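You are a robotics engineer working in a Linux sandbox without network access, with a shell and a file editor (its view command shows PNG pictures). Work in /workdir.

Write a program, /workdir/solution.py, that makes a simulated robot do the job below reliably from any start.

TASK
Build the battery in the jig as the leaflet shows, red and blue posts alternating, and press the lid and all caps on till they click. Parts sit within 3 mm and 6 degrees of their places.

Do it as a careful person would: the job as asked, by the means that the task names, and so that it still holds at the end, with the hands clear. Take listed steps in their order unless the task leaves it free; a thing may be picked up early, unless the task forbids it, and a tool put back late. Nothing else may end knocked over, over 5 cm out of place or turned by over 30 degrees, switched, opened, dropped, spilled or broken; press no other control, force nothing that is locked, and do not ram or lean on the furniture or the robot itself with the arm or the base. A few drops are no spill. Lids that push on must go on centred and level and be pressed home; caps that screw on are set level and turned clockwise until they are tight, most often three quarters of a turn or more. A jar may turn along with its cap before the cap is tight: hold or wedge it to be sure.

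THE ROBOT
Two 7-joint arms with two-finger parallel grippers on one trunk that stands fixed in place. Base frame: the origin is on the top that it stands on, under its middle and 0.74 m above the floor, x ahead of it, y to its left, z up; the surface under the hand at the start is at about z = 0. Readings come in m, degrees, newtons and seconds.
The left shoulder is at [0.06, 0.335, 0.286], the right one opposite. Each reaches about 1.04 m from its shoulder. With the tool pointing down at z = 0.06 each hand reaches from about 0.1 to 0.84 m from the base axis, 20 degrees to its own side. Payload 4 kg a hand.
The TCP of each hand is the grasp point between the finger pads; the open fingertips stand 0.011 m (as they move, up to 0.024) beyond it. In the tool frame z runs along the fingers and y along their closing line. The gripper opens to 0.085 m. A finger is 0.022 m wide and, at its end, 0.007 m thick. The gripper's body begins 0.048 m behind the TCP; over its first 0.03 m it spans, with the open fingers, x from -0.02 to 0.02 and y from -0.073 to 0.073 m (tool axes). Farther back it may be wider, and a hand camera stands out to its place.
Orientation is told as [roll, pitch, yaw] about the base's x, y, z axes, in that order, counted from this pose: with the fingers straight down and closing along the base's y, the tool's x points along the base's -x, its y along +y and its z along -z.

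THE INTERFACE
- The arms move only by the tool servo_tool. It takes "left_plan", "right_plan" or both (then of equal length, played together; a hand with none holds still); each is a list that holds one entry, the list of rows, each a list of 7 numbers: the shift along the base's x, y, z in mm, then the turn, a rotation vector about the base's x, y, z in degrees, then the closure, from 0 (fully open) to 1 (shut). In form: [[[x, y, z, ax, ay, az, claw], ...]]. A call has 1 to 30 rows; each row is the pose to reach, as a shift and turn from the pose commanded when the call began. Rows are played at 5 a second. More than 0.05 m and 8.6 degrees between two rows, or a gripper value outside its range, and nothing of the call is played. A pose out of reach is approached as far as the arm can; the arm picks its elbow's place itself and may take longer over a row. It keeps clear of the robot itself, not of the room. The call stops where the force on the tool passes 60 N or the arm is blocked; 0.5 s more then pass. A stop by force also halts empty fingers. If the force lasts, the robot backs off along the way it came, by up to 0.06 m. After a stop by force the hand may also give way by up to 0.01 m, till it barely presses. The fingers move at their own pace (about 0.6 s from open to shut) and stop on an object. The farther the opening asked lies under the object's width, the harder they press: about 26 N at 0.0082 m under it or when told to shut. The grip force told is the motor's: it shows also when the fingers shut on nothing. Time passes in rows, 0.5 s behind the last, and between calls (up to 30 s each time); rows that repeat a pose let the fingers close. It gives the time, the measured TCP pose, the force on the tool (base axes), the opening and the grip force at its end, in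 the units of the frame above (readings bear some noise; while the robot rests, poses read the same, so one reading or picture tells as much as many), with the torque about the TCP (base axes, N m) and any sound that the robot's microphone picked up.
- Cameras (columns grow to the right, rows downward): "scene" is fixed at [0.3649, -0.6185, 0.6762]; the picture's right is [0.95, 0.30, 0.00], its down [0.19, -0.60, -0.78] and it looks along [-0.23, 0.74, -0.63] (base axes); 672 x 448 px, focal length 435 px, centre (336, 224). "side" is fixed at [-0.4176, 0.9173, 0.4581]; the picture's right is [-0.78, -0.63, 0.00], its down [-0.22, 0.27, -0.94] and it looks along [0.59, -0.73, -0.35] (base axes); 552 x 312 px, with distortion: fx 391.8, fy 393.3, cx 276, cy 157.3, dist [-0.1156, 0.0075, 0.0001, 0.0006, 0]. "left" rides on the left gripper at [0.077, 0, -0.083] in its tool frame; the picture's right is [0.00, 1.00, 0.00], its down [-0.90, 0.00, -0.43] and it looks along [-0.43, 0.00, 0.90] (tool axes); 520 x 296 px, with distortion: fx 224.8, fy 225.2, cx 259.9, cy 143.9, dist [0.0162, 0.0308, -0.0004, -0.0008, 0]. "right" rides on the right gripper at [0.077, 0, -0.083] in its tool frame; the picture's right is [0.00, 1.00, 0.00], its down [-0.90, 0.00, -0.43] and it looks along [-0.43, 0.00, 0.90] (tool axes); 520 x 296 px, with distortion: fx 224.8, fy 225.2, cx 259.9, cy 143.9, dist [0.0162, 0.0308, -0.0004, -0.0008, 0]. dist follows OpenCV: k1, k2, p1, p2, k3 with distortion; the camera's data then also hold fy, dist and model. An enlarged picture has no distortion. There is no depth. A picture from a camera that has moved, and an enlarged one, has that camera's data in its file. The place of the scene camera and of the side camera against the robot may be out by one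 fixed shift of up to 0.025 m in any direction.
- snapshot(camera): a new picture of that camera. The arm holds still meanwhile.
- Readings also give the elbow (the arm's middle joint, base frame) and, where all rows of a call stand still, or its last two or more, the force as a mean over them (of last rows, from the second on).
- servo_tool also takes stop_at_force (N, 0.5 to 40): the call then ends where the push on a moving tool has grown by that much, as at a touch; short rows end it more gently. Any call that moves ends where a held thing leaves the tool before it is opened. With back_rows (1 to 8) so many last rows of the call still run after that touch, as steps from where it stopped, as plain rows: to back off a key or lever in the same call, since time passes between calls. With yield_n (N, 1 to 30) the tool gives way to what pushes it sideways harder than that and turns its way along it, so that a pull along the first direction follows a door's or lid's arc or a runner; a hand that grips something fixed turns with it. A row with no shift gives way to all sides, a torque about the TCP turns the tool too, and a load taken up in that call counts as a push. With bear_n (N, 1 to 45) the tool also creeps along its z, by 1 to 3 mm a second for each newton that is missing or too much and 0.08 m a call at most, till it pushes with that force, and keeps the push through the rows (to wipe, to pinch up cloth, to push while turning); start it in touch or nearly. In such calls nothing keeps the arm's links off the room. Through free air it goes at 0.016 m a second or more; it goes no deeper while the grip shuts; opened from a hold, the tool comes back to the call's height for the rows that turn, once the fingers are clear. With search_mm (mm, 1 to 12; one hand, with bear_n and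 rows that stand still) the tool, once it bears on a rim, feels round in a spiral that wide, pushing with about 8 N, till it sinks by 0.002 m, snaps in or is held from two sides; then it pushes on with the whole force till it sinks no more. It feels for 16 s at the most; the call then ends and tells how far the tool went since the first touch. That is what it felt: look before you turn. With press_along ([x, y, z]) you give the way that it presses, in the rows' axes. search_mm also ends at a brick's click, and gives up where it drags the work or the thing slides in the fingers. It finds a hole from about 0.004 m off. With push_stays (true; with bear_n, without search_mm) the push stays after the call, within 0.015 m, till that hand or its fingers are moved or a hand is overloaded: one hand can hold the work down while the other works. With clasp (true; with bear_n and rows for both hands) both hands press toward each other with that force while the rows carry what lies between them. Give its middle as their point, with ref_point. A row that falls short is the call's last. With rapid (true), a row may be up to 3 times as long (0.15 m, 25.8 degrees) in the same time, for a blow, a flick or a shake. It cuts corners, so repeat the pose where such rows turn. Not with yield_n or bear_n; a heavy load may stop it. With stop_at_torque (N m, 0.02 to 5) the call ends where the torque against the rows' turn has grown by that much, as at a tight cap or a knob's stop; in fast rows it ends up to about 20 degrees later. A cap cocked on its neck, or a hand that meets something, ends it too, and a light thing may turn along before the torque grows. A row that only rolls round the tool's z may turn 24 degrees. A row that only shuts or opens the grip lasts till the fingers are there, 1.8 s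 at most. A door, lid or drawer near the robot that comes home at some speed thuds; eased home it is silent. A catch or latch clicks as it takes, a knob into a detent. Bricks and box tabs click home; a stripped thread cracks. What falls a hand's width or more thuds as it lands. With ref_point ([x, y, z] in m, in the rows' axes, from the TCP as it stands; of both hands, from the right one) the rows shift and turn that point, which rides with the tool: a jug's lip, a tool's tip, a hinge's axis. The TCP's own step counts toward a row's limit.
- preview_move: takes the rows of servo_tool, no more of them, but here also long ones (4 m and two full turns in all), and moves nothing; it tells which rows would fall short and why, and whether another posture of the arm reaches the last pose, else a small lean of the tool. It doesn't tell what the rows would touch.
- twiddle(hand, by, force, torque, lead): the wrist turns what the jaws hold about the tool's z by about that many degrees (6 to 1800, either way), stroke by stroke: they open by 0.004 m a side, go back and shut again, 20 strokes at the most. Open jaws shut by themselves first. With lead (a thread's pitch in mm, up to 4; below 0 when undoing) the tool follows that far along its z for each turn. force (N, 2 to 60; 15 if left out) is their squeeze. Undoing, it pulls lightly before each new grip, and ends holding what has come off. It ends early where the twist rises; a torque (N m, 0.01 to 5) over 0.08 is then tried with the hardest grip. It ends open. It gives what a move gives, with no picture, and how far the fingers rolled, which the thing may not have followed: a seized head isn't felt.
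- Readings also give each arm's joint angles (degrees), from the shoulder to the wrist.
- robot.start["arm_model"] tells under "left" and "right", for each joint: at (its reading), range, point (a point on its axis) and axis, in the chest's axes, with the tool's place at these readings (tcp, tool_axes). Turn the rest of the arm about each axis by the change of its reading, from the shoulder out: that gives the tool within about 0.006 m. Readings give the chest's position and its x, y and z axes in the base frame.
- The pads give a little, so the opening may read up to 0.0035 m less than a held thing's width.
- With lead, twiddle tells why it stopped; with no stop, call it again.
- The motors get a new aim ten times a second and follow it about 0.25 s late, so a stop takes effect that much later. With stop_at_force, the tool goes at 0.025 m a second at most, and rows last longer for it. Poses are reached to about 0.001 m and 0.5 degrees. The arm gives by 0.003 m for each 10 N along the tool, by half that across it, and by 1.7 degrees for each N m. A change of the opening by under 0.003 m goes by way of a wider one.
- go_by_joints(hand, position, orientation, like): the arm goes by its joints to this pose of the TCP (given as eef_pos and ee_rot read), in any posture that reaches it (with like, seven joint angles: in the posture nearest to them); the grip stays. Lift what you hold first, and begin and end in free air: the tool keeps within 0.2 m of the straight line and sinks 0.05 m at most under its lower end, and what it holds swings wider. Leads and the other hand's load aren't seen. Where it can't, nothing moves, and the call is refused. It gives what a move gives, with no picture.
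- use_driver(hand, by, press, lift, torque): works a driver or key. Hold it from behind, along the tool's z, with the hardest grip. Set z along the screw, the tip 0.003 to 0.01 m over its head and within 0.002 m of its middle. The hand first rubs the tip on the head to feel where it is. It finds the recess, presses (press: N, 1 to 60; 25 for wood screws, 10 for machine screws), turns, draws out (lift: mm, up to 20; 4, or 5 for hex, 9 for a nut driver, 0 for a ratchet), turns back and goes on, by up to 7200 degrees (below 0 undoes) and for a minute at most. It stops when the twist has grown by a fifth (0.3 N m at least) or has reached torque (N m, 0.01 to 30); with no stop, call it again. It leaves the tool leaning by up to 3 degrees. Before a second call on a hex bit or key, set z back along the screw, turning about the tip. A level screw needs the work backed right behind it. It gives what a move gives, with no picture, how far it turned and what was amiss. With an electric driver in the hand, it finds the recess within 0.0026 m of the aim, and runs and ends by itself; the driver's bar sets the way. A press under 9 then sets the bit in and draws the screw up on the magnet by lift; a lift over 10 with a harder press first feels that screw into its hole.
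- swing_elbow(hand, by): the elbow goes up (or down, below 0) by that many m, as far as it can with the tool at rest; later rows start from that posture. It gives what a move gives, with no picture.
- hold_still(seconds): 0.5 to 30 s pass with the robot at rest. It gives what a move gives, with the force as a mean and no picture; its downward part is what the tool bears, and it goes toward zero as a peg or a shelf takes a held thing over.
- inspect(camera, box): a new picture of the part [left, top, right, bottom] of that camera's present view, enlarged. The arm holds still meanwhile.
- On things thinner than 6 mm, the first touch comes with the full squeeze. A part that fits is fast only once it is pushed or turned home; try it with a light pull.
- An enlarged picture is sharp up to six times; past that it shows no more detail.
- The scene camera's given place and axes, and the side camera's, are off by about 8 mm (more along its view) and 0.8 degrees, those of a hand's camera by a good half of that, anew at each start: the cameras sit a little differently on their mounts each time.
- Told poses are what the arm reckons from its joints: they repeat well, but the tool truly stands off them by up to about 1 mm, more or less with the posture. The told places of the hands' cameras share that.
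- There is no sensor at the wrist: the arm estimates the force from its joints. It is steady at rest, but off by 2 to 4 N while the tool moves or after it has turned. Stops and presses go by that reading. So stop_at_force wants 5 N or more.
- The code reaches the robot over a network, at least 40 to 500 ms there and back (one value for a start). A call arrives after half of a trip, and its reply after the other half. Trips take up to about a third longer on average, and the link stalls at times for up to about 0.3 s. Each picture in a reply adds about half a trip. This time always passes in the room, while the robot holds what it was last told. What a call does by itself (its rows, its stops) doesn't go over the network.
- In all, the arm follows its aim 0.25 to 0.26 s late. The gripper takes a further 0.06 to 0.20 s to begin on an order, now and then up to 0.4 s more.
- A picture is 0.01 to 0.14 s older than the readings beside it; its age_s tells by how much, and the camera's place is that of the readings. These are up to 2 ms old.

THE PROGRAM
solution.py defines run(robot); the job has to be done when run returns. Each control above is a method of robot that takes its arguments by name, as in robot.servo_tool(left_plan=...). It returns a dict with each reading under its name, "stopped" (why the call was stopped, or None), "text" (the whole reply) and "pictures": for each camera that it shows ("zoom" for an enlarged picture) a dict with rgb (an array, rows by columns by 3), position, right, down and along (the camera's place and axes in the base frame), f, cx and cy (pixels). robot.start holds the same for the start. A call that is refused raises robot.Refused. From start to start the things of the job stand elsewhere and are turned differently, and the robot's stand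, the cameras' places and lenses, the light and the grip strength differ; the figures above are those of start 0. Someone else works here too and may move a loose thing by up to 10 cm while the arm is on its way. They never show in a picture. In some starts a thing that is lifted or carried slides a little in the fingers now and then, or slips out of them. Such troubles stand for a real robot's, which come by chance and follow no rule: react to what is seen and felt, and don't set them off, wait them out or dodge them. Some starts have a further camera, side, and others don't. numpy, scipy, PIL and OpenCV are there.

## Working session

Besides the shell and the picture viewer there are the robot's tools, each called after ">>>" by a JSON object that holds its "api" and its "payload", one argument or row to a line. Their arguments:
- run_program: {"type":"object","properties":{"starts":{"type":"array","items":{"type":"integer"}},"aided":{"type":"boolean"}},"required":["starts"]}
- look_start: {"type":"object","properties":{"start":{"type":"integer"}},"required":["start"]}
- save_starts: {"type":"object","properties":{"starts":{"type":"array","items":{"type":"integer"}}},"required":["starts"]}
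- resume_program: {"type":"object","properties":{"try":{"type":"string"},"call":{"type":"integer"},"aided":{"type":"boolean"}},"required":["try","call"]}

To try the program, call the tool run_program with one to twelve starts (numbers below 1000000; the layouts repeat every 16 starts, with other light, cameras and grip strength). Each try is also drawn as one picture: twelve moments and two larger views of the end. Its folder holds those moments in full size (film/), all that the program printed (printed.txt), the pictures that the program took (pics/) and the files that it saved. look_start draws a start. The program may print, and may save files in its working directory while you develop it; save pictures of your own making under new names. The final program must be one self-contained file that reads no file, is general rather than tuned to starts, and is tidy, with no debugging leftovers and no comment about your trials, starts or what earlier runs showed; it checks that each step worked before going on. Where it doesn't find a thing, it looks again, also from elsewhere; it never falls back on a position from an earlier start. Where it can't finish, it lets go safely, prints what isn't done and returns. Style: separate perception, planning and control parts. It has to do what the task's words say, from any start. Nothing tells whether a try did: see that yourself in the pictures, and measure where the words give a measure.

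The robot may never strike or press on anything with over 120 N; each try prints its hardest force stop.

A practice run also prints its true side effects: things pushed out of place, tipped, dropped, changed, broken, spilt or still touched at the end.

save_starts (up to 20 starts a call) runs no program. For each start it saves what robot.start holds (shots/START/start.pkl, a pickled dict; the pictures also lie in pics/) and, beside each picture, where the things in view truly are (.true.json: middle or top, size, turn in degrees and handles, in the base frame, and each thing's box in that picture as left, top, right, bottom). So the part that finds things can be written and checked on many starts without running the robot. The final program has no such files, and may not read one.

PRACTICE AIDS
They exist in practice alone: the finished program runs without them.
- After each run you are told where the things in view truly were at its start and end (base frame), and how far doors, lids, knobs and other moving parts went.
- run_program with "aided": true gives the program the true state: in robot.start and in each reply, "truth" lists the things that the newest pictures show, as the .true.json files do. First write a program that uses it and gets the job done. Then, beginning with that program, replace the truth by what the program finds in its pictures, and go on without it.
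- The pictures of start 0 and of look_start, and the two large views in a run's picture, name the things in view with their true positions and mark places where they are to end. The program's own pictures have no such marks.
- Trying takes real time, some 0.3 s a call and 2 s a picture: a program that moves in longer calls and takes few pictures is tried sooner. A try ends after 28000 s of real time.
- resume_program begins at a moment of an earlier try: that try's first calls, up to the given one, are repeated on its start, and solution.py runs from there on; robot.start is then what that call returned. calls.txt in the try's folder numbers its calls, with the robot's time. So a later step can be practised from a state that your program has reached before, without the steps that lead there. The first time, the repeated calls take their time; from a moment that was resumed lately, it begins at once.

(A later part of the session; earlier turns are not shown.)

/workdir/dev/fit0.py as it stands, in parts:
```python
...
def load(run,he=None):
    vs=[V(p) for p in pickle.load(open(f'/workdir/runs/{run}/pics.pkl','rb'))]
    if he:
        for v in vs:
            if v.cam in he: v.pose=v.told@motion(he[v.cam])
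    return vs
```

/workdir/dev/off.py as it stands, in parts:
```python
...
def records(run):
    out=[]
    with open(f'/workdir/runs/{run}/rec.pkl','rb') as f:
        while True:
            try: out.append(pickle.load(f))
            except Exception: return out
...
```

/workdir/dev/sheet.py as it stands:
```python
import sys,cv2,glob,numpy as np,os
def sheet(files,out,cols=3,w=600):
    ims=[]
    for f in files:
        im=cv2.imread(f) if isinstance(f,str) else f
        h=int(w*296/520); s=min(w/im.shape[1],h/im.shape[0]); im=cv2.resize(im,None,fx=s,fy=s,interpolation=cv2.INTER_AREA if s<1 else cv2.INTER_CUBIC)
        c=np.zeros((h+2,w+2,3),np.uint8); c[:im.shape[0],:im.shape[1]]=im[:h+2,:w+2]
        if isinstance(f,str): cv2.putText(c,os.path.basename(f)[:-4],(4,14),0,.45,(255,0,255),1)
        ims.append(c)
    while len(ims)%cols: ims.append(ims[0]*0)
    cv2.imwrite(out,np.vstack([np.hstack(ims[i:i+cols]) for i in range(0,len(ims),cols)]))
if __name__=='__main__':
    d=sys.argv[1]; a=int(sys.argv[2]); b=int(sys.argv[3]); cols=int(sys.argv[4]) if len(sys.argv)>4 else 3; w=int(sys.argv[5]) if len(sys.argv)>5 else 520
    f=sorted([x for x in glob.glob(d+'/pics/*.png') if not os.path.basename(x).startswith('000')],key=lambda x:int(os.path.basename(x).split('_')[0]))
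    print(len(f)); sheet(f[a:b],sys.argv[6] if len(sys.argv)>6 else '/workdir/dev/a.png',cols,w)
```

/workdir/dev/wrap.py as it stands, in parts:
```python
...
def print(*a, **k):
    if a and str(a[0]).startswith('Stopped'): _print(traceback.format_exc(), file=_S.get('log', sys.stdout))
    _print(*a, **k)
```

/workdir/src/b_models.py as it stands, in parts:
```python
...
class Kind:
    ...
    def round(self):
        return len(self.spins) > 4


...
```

View /workdir/runs/036_start103/film.png

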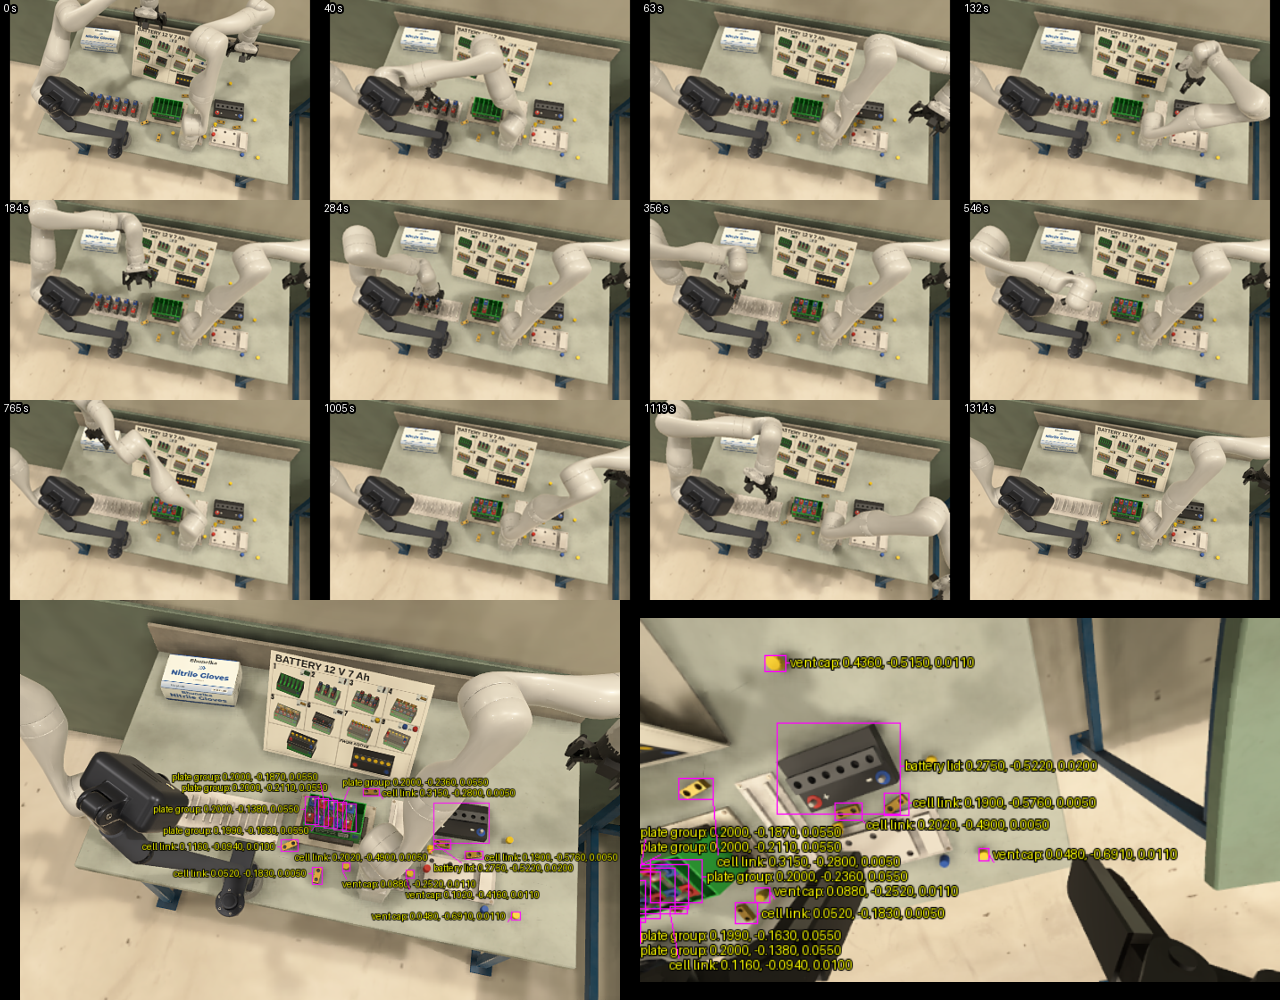

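```bash
cd /workdir && cat dev/off.py; python3 - <<'E'
import sys; sys.path.insert(0,'dev')
from off import *
R=list(records('036_start103'))
for n in (210,211,212,213):
    name,kw,r=R[n]
    print(n,name,r['left_eef_pos'],r['left_ee_rot'],r['left_grip_width'],r.get('heard'),r['left_ft_force'])
    if 'left_plan' in kw and n==212: print(np.round(np.array(kw['left_plan'][0]),1))
E
```

```text
# offline helpers on top of the final modules
import sys,os,pickle,time,glob,json
sys.path.insert(0,'/workdir/dev')
for _f in sorted(glob.glob('/workdir/src/*.py')): exec(compile(open(_f).read(),_f,'exec'))
from sheet import sheet
np.set_printoptions(precision=4,suppress=True,linewidth=170)
NONE=np.zeros((0,5,4))
def old_views(run):
    ps=pickle.load(open(f'/workdir/runs/{run}/pics.pkl','rb')); cams={}; out=[]
    for p in ps:
        if p['cam'] not in('left','right'): continue
        tool=p['tool'] if 'tool' in p else frame(p['read'][p['cam']+'_eef_pos'],Rotation.from_euler('xyz',p['read'][p['cam']+'_ee_rot'],degrees=True).as_matrix()@np.diag([-1.,1,-1]))
        w=p['read'][p['cam']+'_grip_width'] if 'read' in p else .085
        c=cams.setdefault(p['cam'],Camera(p,tool)); v=View(p,c,tool,placed(tool,hand_boxes(w,0.)[:6])); v.tag=p['tag']; v.tool=tool; v.width=w; out.append(v)
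    return out,cams
def overlay(v,items,scale=2,boxes=NONE):
    im=cv2.resize(v.rgb[...,::-1],None,fx=scale,fy=scale,interpolation=cv2.INTER_CUBIC)
    for sh,T in items:
        P,O,m=match_edges(sh,T,v,boxes,.6*MM); px=v.pixel_size(T[:3,3])
        for p,k in zip(v.project(P),m):
            cv2.circle(im,tuple(np.round(((p+.5)*scale-.5)*8).astype(int)),9,(255,255,0) if abs(k)<max(.3*MM,1.2*px) else (255,0,255),-1,cv2.LINE_AA,3)
    return im
def records(run):
    out=[]
    with open(f'/workdir/runs/{run}/rec.pkl','rb') as f:
        while True:
            try: out.append(pickle.load(f))
            except Exception: return out
def decode(r): return dict(r,pictures={k:dict(p,rgb=cv2.imdecode(p['rgb'],1)) for k,p in r['pictures'].items()})
class Replay:
    class Refused(Exception): pass
    def __init__(s,run): s.rec=records(run); s.start=decode(s.rec[0][2]); s.i=0
    def __getattr__(s,name):
        def call(**kw):
            s.i+=1; n,k,r=s.rec[s.i]; assert n==name,(s.i,n,name)
            if 'refused' in r: raise s.Refused(r['refused'])
            return decode(r)
        return call
def rec_views(run):
    """all views of a run, with the logged mounts"""
    rp=Replay(run); bench=Bench(); pilot=Pilot(rp,bench); vs=[]
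    for i,(n,kw,r) in enumerate(rp.rec):
        if 'left_eef_pos' in r:
            for a in pilot.arms: a.read(r)
        if n=='inspect':
            a=pilot.arms[kw['camera']=='right']
            v=View(decode(r)['pictures']['zoom'],a.camera,a.tool,np.concatenate([a.body(len(FINGERS)),pilot.other(a).body()])); v.n=i; v.tool=a.tool; v.width=a.width; v.wide=kw['box'][2]-kw['box'][0]>=519; vs.append(v)
    for l in open(f'/workdir/runs/{run}/log.txt'):
        if ' calibrate [' in l:
            for a,m in zip(pilot.arms,eval(l[l.index('['):l.rindex(']')+1].replace('array','np.array'))): a.camera.mount=m*1e-3
    return vs,pilot,bench
def _p(T): return f"[{T[0,3]*1e3:.1f} {T[1,3]*1e3:.1f} {T[2,3]*1e3:.1f} yaw {heading(T):.2f} tilt {angle_between(T[:3,2],UP):.1f}]"
def calibrated(run):
    """views of an old survey run, calibrated (cached)"""
    vs,pilot,bench=rec_views(run); cams=[a.camera for a in pilot.arms]; fn=f'/workdir/runs/{run}/cal.pkl'
    for c in cams: balance_colours([v for v in vs if v.wide and v.camera is c][:9])
    if not os.path.exists(fn):
        W=[v for v in vs if v.wide]
        for c in cams: c.mount=np.zeros(6); mount_by_fingers([v for v in W if v.camera is c],W[0].width)
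        f=find_case(W)
        for reach in (0.008,0.003): f=fit(CASE.shape,level(f.pose[:3,3]*[1,1,0],heading(f.pose)),vs,np.concatenate([MAST,placed(f.pose,CASE.boxes[-5:])]),reach,ON_BENCH,cameras=cams)
        pickle.dump((f.pose,[c.mount for c in cams]),open(fn,'wb'))
    pose,ms=pickle.load(open(fn,'rb'))
    for c,m in zip(cams,ms): c.mount=m
    bench.add(CASE,pose); return vs,pilot,bench
def tri(obs):
    A=np.zeros((3,3));b=np.zeros(3)
    for v,uv in obs:
        d=v.rays(np.array([uv],float))[0];M=np.eye(3)-np.outer(d,d);A+=M;b+=M@v.eye
    X=np.linalg.solve(A,b); return X,[round(float(norm(v.project(X)-uv)),1) for v,uv in obs]
KINDS={k.name:k for k in [CASE,RACK_SLOT,LINK_TRAY,CAP_TRAY,LEAFLET]+PARTS}
def loaded(run,fixed=('case','rack','link tray','cap tray','leaflet','lid','plate group')):
    import re
    vs,pilot,bench=rec_views(run)
    for a in pilot.arms: balance_colours([v for v in vs if v.wide and v.camera is a.camera][:9])
    for a in re.findall(r' add (.*?) \[(\S+) (\S+) (\S+) yaw (\S+) tilt (\S+)\]',open(f'/workdir/runs/{run}/log.txt').read()):
        if a[0] in fixed: bench.add(KINDS[a[0]],level(np.array(a[1:4],float)*1e-3,float(a[4])))
    if run.startswith('012'):
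        fn=f'/workdir/runs/{run}/cal.pkl'; case=bench.all(CASE)[0]
        if not os.path.exists(fn):
            R=records(run)
            for a in pilot.arms: mount_by_fingers([v for v in vs if v.wide and v.camera is a.camera][:9],vs[0].width)
            Scout(pilot,bench).calibrate(case,[v for v in vs if R[v.n][1]['box'][2]-R[v.n][1]['box'][0]>190]); print(_p(case.pose))
            pickle.dump((case.pose,[a.camera.mount for a in pilot.arms]),open(fn,'wb'))
        case.pose,ms=pickle.load(open(fn,'rb'))
        for a,m in zip(pilot.arms,ms): a.camera.mount=m
    return {v.n:v for v in vs},pilot,bench
def crop(im,v,point,r=130,scale=2):
    c=np.clip(v.project(point)*scale,[r*1.75,r],np.array(im.shape[1::-1])-[r*1.75,r]).astype(int); w=int(r*1.75)
    im=im[c[1]-r:c[1]+r,c[0]-w:c[0]+w].copy(); cv2.putText(im,str(v.n),(4,20),0,.7,(255,0,255),2); return im
def pickles(run,name):
    out=[]
    with open(f'/workdir/runs/{run}/{name}.pkl','rb') as f:
        while True:
            try: out.append(pickle.load(f))
            except Exception: return out
def state_at(run,n):
    """pilot, bench and seat as they stood at the last checkpoint up to call n"""
    st=[s for s in pickles(run,'states') if s['n']<=n][-1]; rp=Replay(run); b=Bench(); pilot=Pilot(rp,b)
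    b.things=[Thing(KINDS[t[0]],*t[1:]) for t in st['things']]; b.haunts=st.get('haunts') or [t[1][:3,3] for t in pickles(run,'states')[0]['things'] if t[0]!='leaflet']
    r=[r for _,_,r in rp.rec[:st['n']+1] if 'left_eef_pos' in r][-1]
    for a,(cam,sh,a.opening,k,a.hold,a.shunned) in zip(pilot.arms,st['arms']):
        vars(a.camera).update(cam); a.load=None if k is None else b.things[k]; a.read(r)
    return pilot,b,[s for s in leaflet_steps() if s.name==st['seat']][0]
def refits(run):
    V,pilot,_=loaded(run)
    for n,i,held,things,a,k,r in pickles(run,'fits'):
        b=Bench(); b.things=[Thing(KINDS[t[0]],*t[1:]) for t in things]; yield V[n],b,b.things[i],held,a,k,r
def marks(v,b,th,pose,tag=''):
    P,_,m=match_edges(th.kind.shape,pose,v,b.screens(th),.6*MM,b.backdrop(th.kind,th)); im=v.rgb[...,::-1].copy()
    for p,k in zip(v.project(P),m): cv2.circle(im,tuple(np.round(p).astype(int)),1,(255,255,0) if abs(k)<max(.55*MM,1.2*v.pixel_size(th.middle)) else (255,0,255),-1)
    cv2.putText(im,f'{tag} {v.n}',(4,20),0,.6,(255,0,255),2); return im
210 servo_tool [0.2828, 0.0114, 0.0174] [-0.1, -15.0, 176.3] 0.0792 None [0.1, 1.2, 4.4]
211 servo_tool [0.2825, 0.012, 0.1127] [-0.1, -15.0, 176.3] 0.0792 None [-0.1, 0.0, -2.9]
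212 servo_tool [0.3015, 0.1206, 0.1489] [1.0, 75.2, -89.0] 0.0 thud, thud [1.3, 1.7, 1.8]
[[  0.2  -0.4  17.   -0.    0.   -0.    1. ]
 [ -2.1   3.2  37.8   1.8   0.4   1.4   1. ]
 [ -7.8  13.9  31.5   7.7   1.1   6.    1. ]
 [-12.1  24.1  26.7  13.4   1.2  10.3   1. ]
 [-15.3  34.6  22.9  19.2   0.6  14.6   1. ]
 [-17.2  44.3  20.4  24.6  -0.6  18.6   1. ]
 [-18.3  54.4  18.7  30.3  -2.5  23.    1. ]
 [-18.4  63.6  18.   35.5  -4.9  27.    1. ]
 [-17.6  72.2  18.2  40.6  -8.   31.    1. ]
 [-16.1  80.3  19.2  45.5 -11.6  35.1   1. ]
 [-13.9  87.7  21.   50.  -15.8  39.1   1. ]
 [-11.3  93.8  23.4  53.9 -20.2  42.8   1. ]
 [ -8.1  99.5  26.7  57.7 -25.5  46.8   1. ]
 [ -4.7 103.9  30.2  60.8 -30.9  50.5   1. ]
 [ -1.  107.4  34.3  63.4 -36.7  54.1   1. ]
 [  2.8 110.   38.9  65.5 -43.   57.7   1. ]
 [  6.7 111.5  43.8  67.  -49.6  61.3   1. ]
 [ 10.2 112.   48.7  67.9 -56.   64.6   1. ]
 [ 14.  111.6  54.3  68.1 -63.3  68.1   1. ]
 [ 17.3 110.3  59.6  67.7 -70.2  71.2   1. ]
 [ 18.3 109.5  37.   67.5 -72.   72.    1. ]
 [ 18.  109.8  20.9  67.5 -72.   72.    1. ]
 [ 18.  109.8  20.9  67.5 -72.   72.    1. ]]
213 hold_still [0.3014, 0.1206, 0.1491] [0.9, 75.2, -89.1] 0.0 thud [1.6, 2.2, 2.0]
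```

```bash
cd /workdir && cat src/f_job.py
```

```text
# ======================================================================================================
# The job
# ======================================================================================================

class Hopeless(Exception):
    """The job cannot be carried on."""


class Scout:
    """Finds the things on the bench with the hands' cameras."""

    ARCS = (0.34, 0.42, 0.28, 0.5)

    def __init__(self, pilot, bench):
        self.pilot, self.bench = pilot, bench
        self.missing = []

    def sweep(self, radius):
        """Wide views from an arc round each arm's base."""
        views = []
        for arm in self.pilot.arms:
            roll = -120 * np.sign(arm.posture[5])
            tools = arm.chain.hovering(np.arange(-84, 109, 24) * arm.chain.outward, radius, Pilot.HIGH, 25, roll)
            for tool in tools[self.pilot.space(arm).clearance(tools, OPEN_HAND, 0.02) > 0.01]:
                if self.pilot.reach_viewpoint(arm, tool):
                    views.append(self.pilot.look(arm))
        return views

    def study(self, targets):
        """Takes enlarged views of each target from several sides."""
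        pilot, failures = self.pilot, 0
        while failures < 4 and (wanting := [target for target in targets if len(target.views) < target.wanted]):
            offers = []
            for arm in pilot.arms:
                boxes = np.concatenate([self.bench.boxes(), pilot.other(arm).body()])
                value, tool, shown = best_viewpoint(pilot.space(arm), arm.camera, wanting, boxes)
                offers.append((value * (1 if arm is pilot.busy else 0.3), arm, tool, shown))
            value, arm, tool, shown = max(offers, key=lambda offer: offer[0])
            if not shown:
                return
            if pilot.reach_viewpoint(arm, tool):
                for target in shown:
                    target.views.append(pilot.look(arm, target.point, target.radius))
            else:
                failures += 1

    def calibrate(self, case, views):
        """Finds where the case is and, from that, how the cameras are turned. Tells whether all views agree."""
        for reach in (8 * MM, 3 * MM):
            pose = level(case.pose[:3, 3] * [1, 1, 0], heading(case.pose))
            found = fit(CASE.shape, pose, views, np.concatenate([MAST, placed(pose, JIG)]), reach, ON_BENCH,
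                        cameras=[arm.camera for arm in self.pilot.arms])
            case.pose = found.pose
        return found.support > 0.6

    def get_bearings(self):
        """Sweeps till the cameras are set right and agree on the case. Gives the case and the views."""
        views = []
        for radius in self.ARCS:
            views += self.sweep(radius)
            if all([set_up_camera([view for view in views if view.camera is arm.camera], arm.width)
                    for arm in self.pilot.arms]):
                case = Thing(CASE, find_case(views).pose)
                if self.calibrate(case, views):
                    return self.bench.add(CASE, case.pose), views
        raise Hopeless('the case is not to be seen')

    def survey(self):
        """Finds the fixtures and the parts."""
        bench, (case, views) = self.bench, self.get_bearings()
        self.add_marked(views)
        self.add_trays(case, views)
        rims = [Target(apply(case.pose, [0, 0, 0.08]), 0.1, camera=arm.camera) for arm in self.pilot.arms]
        leads = self.new_leads(views, [])
        self.study(leads + rims)
        views += [view for target in rims for view in target.views]
        self.calibrate(case, views)
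        case.pose = label_to_front(case.pose, views, MAST)
        for part in bench.loose(*LARGE_PARTS):
            part.pose = settled(part.kind, fit(part.kind.shape, part.pose, views, bench.screens(part), 5 * MM).pose)
        self.add_rack()
        self.follow_up(leads)
        self.collect(views, leads)

    def add_new(self, kind, pose):
        """Adds a thing of a kind that is lacking, unless it is known already."""
        middle = apply(pose, kind.shape.middle)
        if self.bench.lacks(kind) and all(norm(other.middle - middle) > 8 * MM for other in self.bench.all(kind)):
            self.bench.add(kind, settled(kind, pose))

    def add_marked(self, views):
        """Adds the things with a red and a blue mark, if need be also from among the colours on the leaflet."""
        bench = self.bench
        for kind in (LEAFLET, *LARGE_PARTS):
            for ignored in ([], *zip(bench.all(LEAFLET))):
                if bench.lacks(kind):
                    for found in find_marked(kind, views, bench.in_sight(*ignored), bench.boxes()):
                        self.add_new(kind, found.pose)

    def add_trays(self, case, views):
        for kind in (CAP_TRAY, LINK_TRAY):
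            found = find_tray(kind, views, case.pose, self.bench.boxes())
            if found.support > 0.25:
                self.bench.add(kind, found.pose)

    def add_rack(self):
        """The rack is under the groups that stand upright above the bench."""
        for group in self.bench.all(GROUP):
            if group.pose[2, 3] > 2 * MM and angle_between(group.pose[:3, 2], UP) < 10:
                slot = self.bench.add(RACK_SLOT, level(group.pose[:3, 3] * [1, 1, 0], heading(group.pose)))
                group.pose = slot.pose @ shift(z=RACK_FLOOR * MM)

    def new_leads(self, views, examined):
        """The likeliest spots for the lacking parts, as targets to study."""
        bench, leads = self.bench, []
        for tint, (kinds, radius) in itertools.product([*HUES, *SHADES], ((LARGE_PARTS, 0.1), (SMALL_PARTS, 0.035))):
            kinds = [kind for kind in kinds if tint in kind.marks]
            if lacking := sum(kind.count - len(bench.all(kind)) for kind in kinds):
                done = [lead for lead in examined + leads if lead.kinds == kinds]
                rated = [(spot.votes - 5 * away, spot) for spot in find_spots(views, tint, bench.in_sight(), 0.9)
                         if (away := min(norm(thing.middle - spot.point) for thing in bench.things)) < 0.5
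                         and all(norm(lead.point - spot.point) > radius / 3 for lead in done)]
                leads += [Target(spot.point, radius, spot=spot, kinds=kinds)
                          for _, spot in sorted(rated, key=lambda pair: -pair[0])[:lacking]]
        return leads

    def follow_up(self, leads):
        """Adds the parts that show in the close views of the leads."""
        for lead in leads:
            if any(map(self.bench.lacks, lead.kinds)):
                find, needed = (find_small, 0.6) if lead.kinds[0] in SMALL_PARTS else (find_large, 0.66)
                kind, found = find(lead.kinds, lead.spot, lead.views, self.bench)
                if found.support > needed:
                    self.add_new(kind, found.pose)

    def track_leaflet(self, views):
        """Finds the leaflet anew, as it stands loose and may have been shifted."""
        for leaflet in self.bench.all(LEAFLET):
            x, y, yaw = np.mgrid[-2:3, -1:2, -2:3].reshape(3, -1)
            nearby, screens = leaflet.pose @ shift(0.02 * x, 0.02 * y) @ turn('z', 5 * yaw), self.bench.boxes(leaflet)
            stayed = best_fit(LEAFLET.shape, [leaflet.pose], views, screens, 2 * MM, freedom=ON_BENCH)
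            shifted = best_fit(LEAFLET.shape, nearby, views, screens, 0.015, freedom=ON_BENCH)
            if shifted.support > max(stayed.support + 0.2, 0.66):
                leaflet.pose = settled(LEAFLET, shifted.pose)

    def collect(self, views, examined=()):
        """Adds the lacking parts that show in some wide views."""
        self.track_leaflet(views)
        self.add_marked(views)
        examined = list(examined)
        for _ in range(3):
            leads = self.new_leads(views, examined)
            self.study(leads)
            self.follow_up(leads)
            examined += leads

    def forget(self, part):
        self.bench.things.remove(part)
        self.missing.append(part)

    def look_for(self, part):
        """Looks round the place where a part was lost, then at that very place, then all over the bench."""
        bench, kind, point = self.bench, part.kind, part.middle
        low, high = bounds(bench.boxes())
        under = ((low < point + 0.01) & (high > point - 0.01))[:, :2].all(1) & (high[:, 2] < 0.14)
        target = Target(np.r_[point[:2], high[under, 2].max(initial=0)], 0.15)
        self.study([target])
        self.collect(target.views)
        if bench.lacks(kind) and target.views:
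            found = fit(kind.shape, part.pose, target.views, bench.boxes(), 5 * MM, backdrop=bench.backdrop(kind))
            if found.support > 0.75:
                self.add_new(kind, found.pose)
        if bench.lacks(kind):
            self.collect(self.sweep(self.ARCS[0]))

    def search(self, kind):
        """Looks for the parts that were lost, and all over the bench while none of this kind is known."""
        while self.missing:
            self.look_for(self.missing.pop())
        for radius in np.roll(self.ARCS, -1):
            if not self.bench.loose(kind):
                self.collect(self.sweep(radius))
        if not self.bench.loose(kind):
            raise Hopeless(f'no {kind.name} is to be seen')

    def refit(self, arm, thing, likely, freedom, about=None, possible=()):
        """A thing's pose in one picture from where the hand is, if it shows near a likely or a possible one."""
        shape, bench = thing.kind.shape, self.bench
        view = self.pilot.look(arm, thing.middle, shape.radius + 0.012)
        backdrop = np.concatenate([bench.backdrop(thing.kind, thing), placed(arm.tool, arm.hand()[:len(FINGERS)])])
        pose, needed = None, 0.6
        for poses in (likely, possible):
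            if len(poses) and needed < 0.83:
                found = best_fit(shape, poses, [view], bench.screens(thing), 5 * MM, 8, backdrop, freedom=freedom,
                                 about=about)
                if found.support > needed:
                    pose = without_spin(found.pose, thing.pose) if thing.kind.round else found.pose
                needed = max(found.support + 0.08, 0.64)
        return pose

    def check(self, arm, part, *other_poses):
        """Makes sure that a part lies before the hand about as believed."""
        x, y = np.mgrid[-8:9:4, -8:9:4].reshape(2, -1) * MM
        pose = self.refit(arm, part, [part.pose, *other_poses], spread(6, 6, 0.3, 0.3, 0.3, 10),
                          possible=shift(x, y) @ part.pose)
        if pose is None:
            raise Lost(part, 'is not where it was')
        part.pose = settled(part.kind, pose)

    def check_hold(self, arm):
        """Finds how the part lies in the fingers; it may have slid or turned between them."""
        part, pinch = arm.load, arm.tool @ shift(z=fingertip(arm.width) - 4 * MM)
        x, z, swung, twisted = np.c_[np.mgrid[-8:9:4, -8:9:4, -60:61:10, 0:1].reshape(4, -1),
                                     np.mgrid[-4:5:4, -4:5:4, -10:11:10, -18:19:6].reshape(4, -1)]
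        slid = pinch @ shift(x * MM, 0, z * MM) @ turn('y', swung) @ inverse(pinch) @ part.pose @ turn('z', twisted)
        pose = self.refit(arm, part, [part.pose], spread(2, 1, 2, 1.5, 8, 1.5), pinch, slid)
        if pose is not None:
            part.pose, arm.hold = pose, inverse(arm.tool) @ pose
        return pose is not None

    def check_base(self, arm, base):
        """Tells the motion by which the case or the lid seems off its believed pose, as this arm now stands."""
        pose = self.refit(arm, base, [base.pose], spread(3, 3, 0.5, 0.05, 0.05, 2))
        return np.eye(4) if pose is None else pose @ inverse(base.pose)


class Fitter:
    """Brings a part to one seat."""

    STEPS = 30
    EASY, AWKWARD = 8.0, 16.0

    def __init__(self, pilot, scout, bench, seat):
        self.pilot, self.scout, self.bench, self.seat = pilot, scout, bench, seat
        self.kind, self.place = seat.kind, bench.place_of(seat)
        self.detours = None
        self.clicks, self.pressings, self.fumbles, self.doubts = pilot.clicks, 0, 0, 0

    def fill(self):
        if not any(self.attempt(self.advance) for _ in range(self.STEPS)):
            raise Hopeless(f'the {self.seat.name} does not go in')

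    def attempt(self, step, *arguments):
        try:
            return step(*arguments)
        except (Trouble, self.pilot.robot.Refused) as trouble:
            print(f'{self.seat.name}: {trouble}')
            self.detours = None
            if isinstance(trouble, Lost):
                self.scout.forget(trouble.part)

    def advance(self):
        """Takes the next step towards filling the seat, by how things now stand. Tells whether it is filled."""
        for arm in self.pilot.arms:
            if arm.load:
                return self.deliver(arm)
        self.scout.search(self.kind)
        part = min(self.bench.loose(self.kind), key=lambda part: distance(part.pose, self.place))
        if self.kind.press and part.within(self.place, 6 * MM, self.kind.rise - 4 * MM, 15):
            self.pressings += 1
            self.secure(part)
            filled = self.pilot.clicks > self.clicks or self.pressings > 2 and part.within(self.place)
        else:
            filled = part.within(self.place)
        if filled:
            part.seat = self.seat
        return filled or self.fetch()

    def ways(self, detours, *without):
        """The ways straight to the seat, or also those by a new grip on the bench."""
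        spaces = self.pilot.spaces(*without)
        if not detours:
            return Ways(self.kind, [self.place], spaces)
        if not self.detours:
            self.detours = Ways(self.kind, [self.place, *resting_poses(self.kind, self.bench, spaces)], spaces)
        return self.detours

    def fetch(self):
        """Picks up a part that lies loose on the battery, or else the one that is easiest to bring to the seat."""
        parts = self.bench.loose(self.kind)
        astray = [part for part in parts if self.bench.on_battery(part)]
        for detours, step, good in ((False, 15, self.EASY), (True, 15, self.AWKWARD), (True, 5, np.inf)):
            ways = self.ways(detours, *astray)
            move = min((best_move(self.pilot.spaces(part), part, grips_for(self.kind, step), ways.onward)
                        for part in astray or parts), key=lambda move: move.cost)
            if move.cost < good:
                self.fumbles += 1
                if self.fumbles % 5 == 0:
                    self.drag(move.part)
                return self.take(self.pilot.arms[move.arm], move.part, move.tool, move.width)
        self.drag((astray or parts)[0])
        raise Hopeless(f'no hand gets at a {self.kind.name}')

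    def drag(self, part):
        """Slides a part out of a corner where the fingers cannot close on it, if there is a way."""
        move, slide = best_drag(self.pilot.spaces(part), part)
        if move.cost == np.inf:
            return
        arm = self.pilot.arms[move.arm]
        arm.opening = 0.0
        with self.pilot.visit(arm, move.tool, move.tool @ BACK):
            arm.feel(move.tool, then_down=0.012)
            pressing = moved(arm.tool, -3 * MM * UP)
            arm.feel(pressing, moved(pressing, slide), force=20.0)
        arm.shunned.append(move.tool)
        arm.feel(arm.tool @ BACK)
        raise Lost(part, 'has been slid out of a corner')

    def take(self, arm, part, tool, width):
        grip, space = inverse(part.pose) @ tool, self.pilot.space(arm, part)
        arm.opening = wide = width + 2 * finger_spare(space, tool, width)
        with self.pilot.visit(arm, tool, tool @ BACK):
            ends_show = self.kind is LID and grip[2, 2] < 0
            self.scout.check(arm, part, *[part.pose @ turn('z', 180)] if ends_show else [])
            planned, tool = tool, part.pose @ grip
            if not slight_change(space, planned, tool):
                return
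            arm.feel(tool @ shift(z=-0.025), tool)
            if distance(arm.tool, tool) > 2.5 * MM:
                raise Trouble('the fingers met something on their way to the part')
            arm.set_fingers(0.0)
            if abs((found := arm.width) - width) > 3.5 * MM:
                arm.set_fingers(wide)
                raise Lost(part, 'has gone') if found < EMPTY else Trouble('the fingers did not close as planned')
            arm.load, arm.hold = part, inverse(arm.tool) @ part.pose
            if arm.feel(moved(tool, free_lift(space, tool, arm.hand(), part) * UP), force=20.0):
                arm.let_go(wide)
                raise Trouble('the part does not come up')
        self.fumbles = self.doubts = 0

    def deliver(self, arm):
        """Takes the held part to the seat, or to the bench for a new grip."""
        for detours, good in ((False, self.EASY), (True, np.inf)):
            offers = self.ways(detours).places(self.pilot.space(arm), arm.hold, arm.width)
            cost, k, tool = min(offers[self.doubts >= 3:], default=(np.inf, 0, None))
            if cost < good and self.doubts < 6:
                return self.put(arm, tool, None if k else self.bench.all(self.seat.base)[0])
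        raise Lost(self.pilot.set_aside(arm), 'was held badly and has been set down')

    def put(self, arm, tool, base):
        """Sets the held part into the seat on its base, or on the bench if no base is given."""
        part, goal, space = arm.load, tool @ arm.hold, self.pilot.space(arm)
        with self.pilot.visit(arm, tool, moved(tool, (self.kind.rise + HOVER) * UP)):
            self.doubts += 1
            if not self.scout.check_hold(arm) and base:
                raise Trouble('the part does not show in the fingers as it should')
            seeming = self.scout.check_base(arm, base) if base else np.eye(4)
            planned, tool = tool, seeming @ goal @ inverse(arm.hold)
            if not slight_change(space, planned, tool):
                return
            self.lower(arm, tool, base)
            if base and self.kind.press and self.pilot.clicks <= self.clicks:
                arm.push(self.kind.press)
            arm.let_go(arm.width + 2 * np.clip(finger_spare(space, arm.tool, arm.width), 2.5 * MM, 4.5 * MM))
            part.pose = settled(self.kind, moved(seeming @ goal, (part.pose[2, 3] - goal[2, 3]) * UP))
            arm.glide(arm.tool @ BACK)
        self.scout.check(arm, part, seeming @ goal)
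        part.pose = inverse(seeming) @ part.pose

    def lower(self, arm, tool, base):
        """Lowers the held part till it bears, and makes sure that it has entered its seat."""
        rise = self.kind.rise
        if not arm.feel(moved(tool, (rise + HOVER / 2) * UP), moved(tool, rise * UP)):
            arm.feel(moved(tool, (rise - 2 * MM) * UP), moved(tool, 3 * MM * UP), then_down=0.012)
        if base and arm.tool[2, 3] - tool[2, 3] > 8 * MM:
            arm.feel_round(10.0)
        if arm.tool[2, 3] - tool[2, 3] > 8 * MM:
            raise Trouble('the part came down on something')

    def secure(self, part):
        """Presses the part, and the earlier ones that may have come loose under it, while a click is missing."""
        earlier = [other for other in self.bench.things if other.seat and other.kind.press]
        parts = [part] + sorted(earlier, key=lambda other: other.kind is not LID)
        for harder, other in itertools.product((2, 10, 2), parts):
            if self.pilot.clicks < len(parts):
                self.press(other, other.kind.press + harder * min(self.pressings, 2))

    def press(self, part, force):
        """Presses a part home with the shut fingertips, if a hand gets at it."""
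        move = best_press(self.pilot.spaces(part), part)
        if move.cost == np.inf:
            return
        arm = self.pilot.arms[move.arm]
        arm.opening = 0.0
        with self.pilot.visit(arm, move.tool, move.tool @ BACK):
            arm.feel(moved(move.tool, 3 * MM * UP), then_down=0.015)
            arm.push(force)
            part.pose = moved(part.pose, (arm.tool[2, 3] - move.tool[2, 3] + MM) * UP)
            arm.glide(move.tool @ BACK)
        self.scout.check(arm, part, level(part.pose[:3, 3], heading(part.pose)))


def restore_leaflet(pilot, scout, leaflet, home):
    """Slides the leaflet back towards its first pose if falling parts have shifted it far."""
    for _ in range(3):
        target = Target(apply(leaflet.pose, [0, 0, 0.06]), 0.25)
        scout.study([target])
        scout.track_leaflet(target.views)
        if norm(leaflet.middle - apply(home, LEAFLET.shape.middle)) < 0.035 and turn_between(leaflet.pose, home) < 20:
            return
        spaces, goal = pilot.spaces(leaflet), between(leaflet.pose, home, np.array([0.7]))
        move = best_move(spaces, leaflet, grips_for(LEAFLET, 5), Ways(LEAFLET, goal, spaces).onward)
        if move.cost == np.inf:
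            break
        arm = pilot.arms[move.arm]
        arm.opening = wide = 0.03
        with contextlib.suppress(Trouble), pilot.visit(arm, move.tool, move.tool @ BACK):
            if not arm.feel(move.tool):
                arm.set_fingers(0.0)
                with contextlib.suppress(Trouble):
                    arm.feel(goal[0] @ inverse(leaflet.pose) @ move.tool, force=15.0)
                leaflet.pose = arm.tool @ inverse(move.tool) @ leaflet.pose
                arm.set_fingers(wide)
            arm.glide(arm.tool @ BACK)
    print('The leaflet may be out of its place.')


def run(robot):
    bench, steps = Bench(), leaflet_steps()
    pilot = Pilot(robot, bench)
    scout = Scout(pilot, bench)
    try:
        pilot.get_ready()
        scout.survey()
        homes = [(leaflet, leaflet.pose) for leaflet in bench.all(LEAFLET)]
        for _ in range(2 * len(steps)):
            if empty := bench.empty(steps):
                Fitter(pilot, scout, bench, empty[0]).fill()
        for leaflet, home in homes:
            restore_leaflet(pilot, scout, leaflet, home)
    except Exception as reason:
        print(f'Stopped: {reason}.')
    pilot.withdraw()
    silent = sum(seat.kind.press > 0 for seat in steps) - pilot.clicks
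    if empty := bench.empty(steps):
        print(f'Not done: {", ".join(seat.name for seat in empty)}.')
    elif silent > 0:
        print(f'Not done: all parts are in place, but {silent} of the lid and caps gave no lasting click.')
    else:
        print('The battery is built.')
```

```bash
cd /workdir && python3 - <<'E'
import sys; sys.path.insert(0,'dev')
from off import *
seen={}
for fn in sorted(glob.glob('runs/*/rec.pkl')):
    s=fn.split('_start')[1].split('/')[0]
    if not s.isdigit() or int(s) in seen: continue
    try: r=pickle.load(open(fn,'rb'))[2]
    except Exception: continue
    if r.get('time',1)>0: continue
    seen[int(s)]=r
print(len(seen))
rows=[]
for s,r in sorted(seen.items()):
    for side in('left','right'):
        q=r[side+'_joint angles']; p=r[side+'_eef_pos']
        rows.append((s,side,p,q))
P=np.array([r[2] for r in rows]);Q=np.array([r[3] for r in rows])
print(P.min(0),P.max(0)); print(Q.min(0),Q.max(0))
for r in sorted(rows,key=lambda r:r[3][3])[:14]: print(r)
print()
for r in rows:
    if r[3][1]<=0 or abs(r[3][2])>80: print(r)
E
```

```text
109
[ 0.0619 -0.7811  0.2479] [0.5439 0.6389 0.3791]
[ -83.4  -40.6  -94.4   32.7  -25.8   70.2 -161. ] [131.9  51.5  91.2 103.9  39.6 102.8 153.1]
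(108, 'left', [0.536, -0.0928, 0.2801], [36.9, 51.5, -17.9, 32.7, 14.1, 97.0, 133.5])
(87, 'left', [0.5408, -0.0508, 0.3089], [39.4, 45.7, 3.7, 37.1, -2.7, 97.2, 142.8])
(102, 'left', [0.5412, -0.0535, 0.3038], [39.6, 45.9, 3.7, 37.7, -2.7, 96.4, 142.7])
(106, 'left', [0.5413, -0.0454, 0.3089], [34.7, 45.6, -10.1, 38.1, 7.2, 96.7, 139.2])
(79, 'left', [0.4536, -0.0745, 0.3782], [47.1, 37.7, 4.2, 39.5, -2.6, 102.8, 135.6])
(21, 'left', [0.5409, -0.0556, 0.2913], [35.3, 46.5, -10.1, 39.6, 7.2, 94.2, 138.2])
(23, 'left', [0.4538, -0.0733, 0.3783], [47.0, 37.6, 4.2, 39.7, -2.6, 102.7, 135.7])
(60, 'left', [0.454, -0.0734, 0.3784], [47.5, 37.6, 5.4, 39.8, -3.4, 102.7, 136.0])
(7, 'left', [0.4538, -0.0727, 0.3783], [47.0, 37.5, 4.1, 39.9, -2.6, 102.6, 135.8])
(51, 'left', [0.5417, -0.0391, 0.3087], [38.5, 44.3, 3.5, 39.9, -2.4, 95.9, 143.7])
(111, 'left', [0.4542, -0.0725, 0.378], [47.0, 37.5, 4.1, 39.9, -2.6, 102.7, 135.7])
(55, 'left', [0.4551, -0.0676, 0.3783], [47.0, 36.9, 5.2, 41.0, -3.2, 102.2, 136.5])
(103, 'left', [0.4556, -0.0623, 0.3781], [39.1, 37.2, -15.0, 41.7, 9.2, 101.9, 130.7])
(39, 'left', [0.4551, -0.0647, 0.3778], [46.8, 36.5, 5.1, 41.8, -3.0, 101.8, 136.7])

(13, 'right', [0.3698, -0.2734, 0.3589], [115.3, -28.0, 72.1, 98.2, 26.6, 90.9, 135.2])
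(14, 'right', [0.4317, -0.3298, 0.3013], [-53.6, 39.5, -94.4, 95.4, 39.4, 88.6, 136.9])
(29, 'right', [0.3748, -0.2666, 0.3472], [119.5, -30.4, 73.2, 99.2, 29.0, 90.3, 131.5])
(30, 'right', [0.3628, -0.2831, 0.3682], [113.7, -29.9, 68.3, 97.6, 27.7, 93.9, 133.7])
(46, 'right', [0.4098, -0.3576, 0.2998], [114.0, -40.6, 76.7, 102.1, 39.3, 89.2, 138.1])
(47, 'right', [0.3936, -0.4463, 0.3454], [47.6, 19.6, 91.2, 94.9, -19.7, 85.9, -134.9])
(61, 'right', [0.3785, -0.2612, 0.3338], [122.0, -31.6, 74.8, 100.7, 30.4, 88.6, 129.6])
(62, 'right', [0.3699, -0.2731, 0.375], [114.6, -26.6, 72.0, 95.3, 25.2, 93.1, 136.9])
(67, 'right', [0.3439, -0.4656, 0.3775], [-21.5, 0.0, 4.3, 93.6, 0.0, 86.4, -154.2])
(77, 'right', [0.4265, -0.3383, 0.3184], [119.7, -40.6, 77.6, 97.0, 39.6, 92.6, 136.3])
(78, 'right', [0.3712, -0.2714, 0.3259], [119.0, -32.2, 72.9, 103.2, 30.7, 87.6, 129.7])
(81, 'left', [0.3939, 0.2383, 0.2927], [131.9, -37.2, 79.4, 103.9, 36.8, 85.1, 121.4])
(96, 'left', [0.3238, 0.4829, 0.3783], [-30.7, -1.2, -0.3, 94.6, 0.0, 86.6, -149.6])
```

```bash
cd /workdir && grep -n -i -E "trouble|thud| add plate|take |DONE" runs/036_start101/log.txt | cut -c1-220 | head -60; grep -l REFUSED runs/0[2-9]*/log.txt runs/03*/log.txt | head; grep -h REFUSED runs/03*/log.txt | cut -c1-200 | sort | cut -d' ' -f3- | sort | uniq -c
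```

```text
37:67s #50 add plate group [170.7 309.3 7.4 yaw 0.2 tilt 0.0] 
38:67s #50 add plate group [170.5 214.4 6.5 yaw 0.1 tilt 0.0] 
39:67s #50 add plate group [170.7 118.5 5.9 yaw 0.2 tilt 0.0] 
40:67s #50 add plate group [170.6 262.1 7.1 yaw 0.4 tilt 0.0] 
41:67s #50 add plate group [170.6 166.4 6.0 yaw -0.0 tilt 0.0] 
42:67s #50 add plate group [170.5 69.9 5.3 yaw 0.2 tilt 0.0] 
106:203s #125 take left plate group [170.0 69.8 6.0 yaw 0.2 tilt 0.0] w 53 lean 0 in tool [-0.   0.  96.3]
120:258s #138 fill DONE plate group in cell 1 clicks 0 cpu 1.6
122:258s #138 take left plate group [170.1 118.3 6.0 yaw 0.1 tilt 0.0] w 53 lean 15 in tool [-20.6  -0.   93.6]
136:285s #151 fill DONE plate group in cell 3 clicks 0 cpu 1.7
138:285s #151 take right plate group [170.1 165.9 6.0 yaw 0.2 tilt 0.0] w 53 lean 15 in tool [-20.6  -0.   93.6]
155:328s #169 fill DONE plate group in cell 5 clicks 0 cpu 1.8
157:328s #169 take right plate group [170.1 214.1 6.0 yaw 0.2 tilt 0.0] w 53 lean 0 in tool [ 0.   0.  96.3]
163:347s #177 __init__ TROUBLE a plate group has slipped out of the fingers 
170:362s #185 add plate group [169.7 213.8 5.8 yaw 0.0 tilt 0.0] 
171:362s #185 take right plate group [169.7 213.8 5.8 yaw 0.0 tilt 0.0] w 53 lean 0 in tool [-0.   0.  96.3]
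185:397s #199 fill DONE plate group in cell 2 clicks 0 cpu 5.9
187:397s #199 take right plate group [170.5 261.5 6.0 yaw 0.3 tilt 0.0] w 53 lean 15 in tool [-20.6   0.   93.6]
201:434s #214 fill DONE plate group in cell 4 clicks 0 cpu 1.5
203:434s #214 take right plate group [170.6 309.1 6.0 yaw 0.1 tilt 0.0] w 20 lean 15 in tool [12.9  0.  64.4]
209:465s #221   reply [0.2959, 0.0726, 0.1661] F [-2.6, 0.5, 4.2] w 0.0 heard: thud
210:465s #221 __init__ TROUBLE a plate group has slipped out of the fingers 
217:478s #228 add plate group [264.4 87.6 10.1 yaw 155.6 tilt 90.0] 
218:478s #228 take right plate group [264.4 87.6 10.1 yaw 155.6 tilt 90.0] w 78 lean 30 in tool [-34.6   0.   29.7]
224:524s #234   reply [0.1769, 0.0352, 0.1959] F [-2.3, -1.4, 1.1] w 0.0 heard: thud | stopped in row 19 (right hand): the held thing left the tool; the commanded pose is now the measured one
225:525s #235 __init__ TROUBLE a plate group has slipped out of the fingers 
232:536s #242 add plate group [263.5 1.2 38.5 yaw 89.9 tilt 89.8] 
235:564s #246 __init__ TROUBLE a plate group has been slid out of a corner 
242:574s #253 add plate group [263.2 3.6 38.3 yaw 89.8 tilt 90.4] 
245:605s #257 __init__ TROUBLE a plate group has been slid out of a corner 
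252:618s #265 add plate group [263.3 3.0 37.9 yaw 90.2 tilt 89.5] 
255:648s #269 __init__ TROUBLE a plate group has been slid out of a corner 
262:657s #276 add plate group [263.8 3.6 37.4 yaw 90.0 tilt 89.7] 
265:681s #280 __init__ TROUBLE a plate group has been slid out of a corner 
272:692s #287 add plate group [263.3 2.7 37.8 yaw 89.8 tilt 89.9] 
275:718s #291 __init__ TROUBLE a plate group has been slid out of a corner 
282:728s #298 add plate group [267.0 9.4 32.5 yaw 90.4 tilt 89.8] 
283:728s #298 take right plate group [267.0 9.4 32.5 yaw 90.4 tilt 89.8] w 53 lean 40 in tool [87.2 -0.  26.2]
301:807s #315 fill DONE plate group in cell 6 clicks 0 cpu 151.2
303:807s #315 take left cell link [224.7 -353.4 5.0 yaw 59.3 tilt 180.0] w 16 lean 0 in tool [-0.   0.  20.8]
318:841s #330 fill DONE cell link 1-2 clicks 0 cpu 1.7
320:841s #330 take left cell link [63.7 -154.9 5.0 yaw 98.0 tilt 0.0] w 16 lean 0 in tool [ 0.   0.  20.8]
336:870s #346 fill DONE cell link 3-4 clicks 0 cpu 1.5
338:870s #346 take left cell link [272.3 -440.0 5.0 yaw -91.8 tilt 180.0] w 16 lean 15 in tool [ 0.   0.  23.3]
352:894s #359 fill DONE cell link 5-6 clicks 0 cpu 1.0
354:894s #359 take right cell link [37.7 -587.0 5.0 yaw 73.7 tilt 0.0] w 16 lean 15 in tool [ 0.   0.  23.3]
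371:934s #377 fill DONE cell link 2-3 clicks 0 cpu 2.0
373:934s #377 take right cell link [216.0 -470.5 5.0 yaw -54.3 tilt 0.0] w 16 lean 15 in tool [ 0.   0.  23.3]
393:976s #396 fill DONE cell link 4-5 clicks 0 cpu 1.9
395:976s #396 take right lid [409.1 -420.6 0.0 yaw 178.0 tilt 0.0] w 28 lean 0 in tool [ 0.   6.  53.2]
410:1030s #412 fill DONE lid clicks 1 cpu 17.1
412:1030s #412 take right vent cap [389.7 -277.7 11.0 yaw 105.5 tilt 0.0] w 18 lean 0 in tool [ 0.   0.  25.2]
427:1061s #426 fill DONE vent cap of cell 1 clicks 2 cpu 5.9
429:1061s #426 take right vent cap [335.8 -148.6 11.0 yaw 115.6 tilt 0.0] w 18 lean 0 in tool [-0.   0.  25.2]
443:1085s #439 fill DONE vent cap of cell 2 clicks 3 cpu 4.3
445:1085s #439 take left vent cap [329.8 -192.9 11.0 yaw -165.0 tilt 0.0] w 18 lean 0 in tool [ 0.  -0.  25.2]
463:1126s #457 fill DONE vent cap of cell 3 clicks 4 cpu 3.9
465:1126s #457 take right vent cap [253.4 -537.8 11.0 yaw 171.5 tilt 0.0] w 18 lean 15 in tool [-9.2  0.  25.1]
482:1161s #474 fill DONE vent cap of cell 4 clicks 5 cpu 2.6
484:1161s #474 take right vent cap [75.5 -487.9 18.2 yaw -25.7 tilt 0.0] w 18 lean 30 in tool [-10.2   0.   24.6]
```

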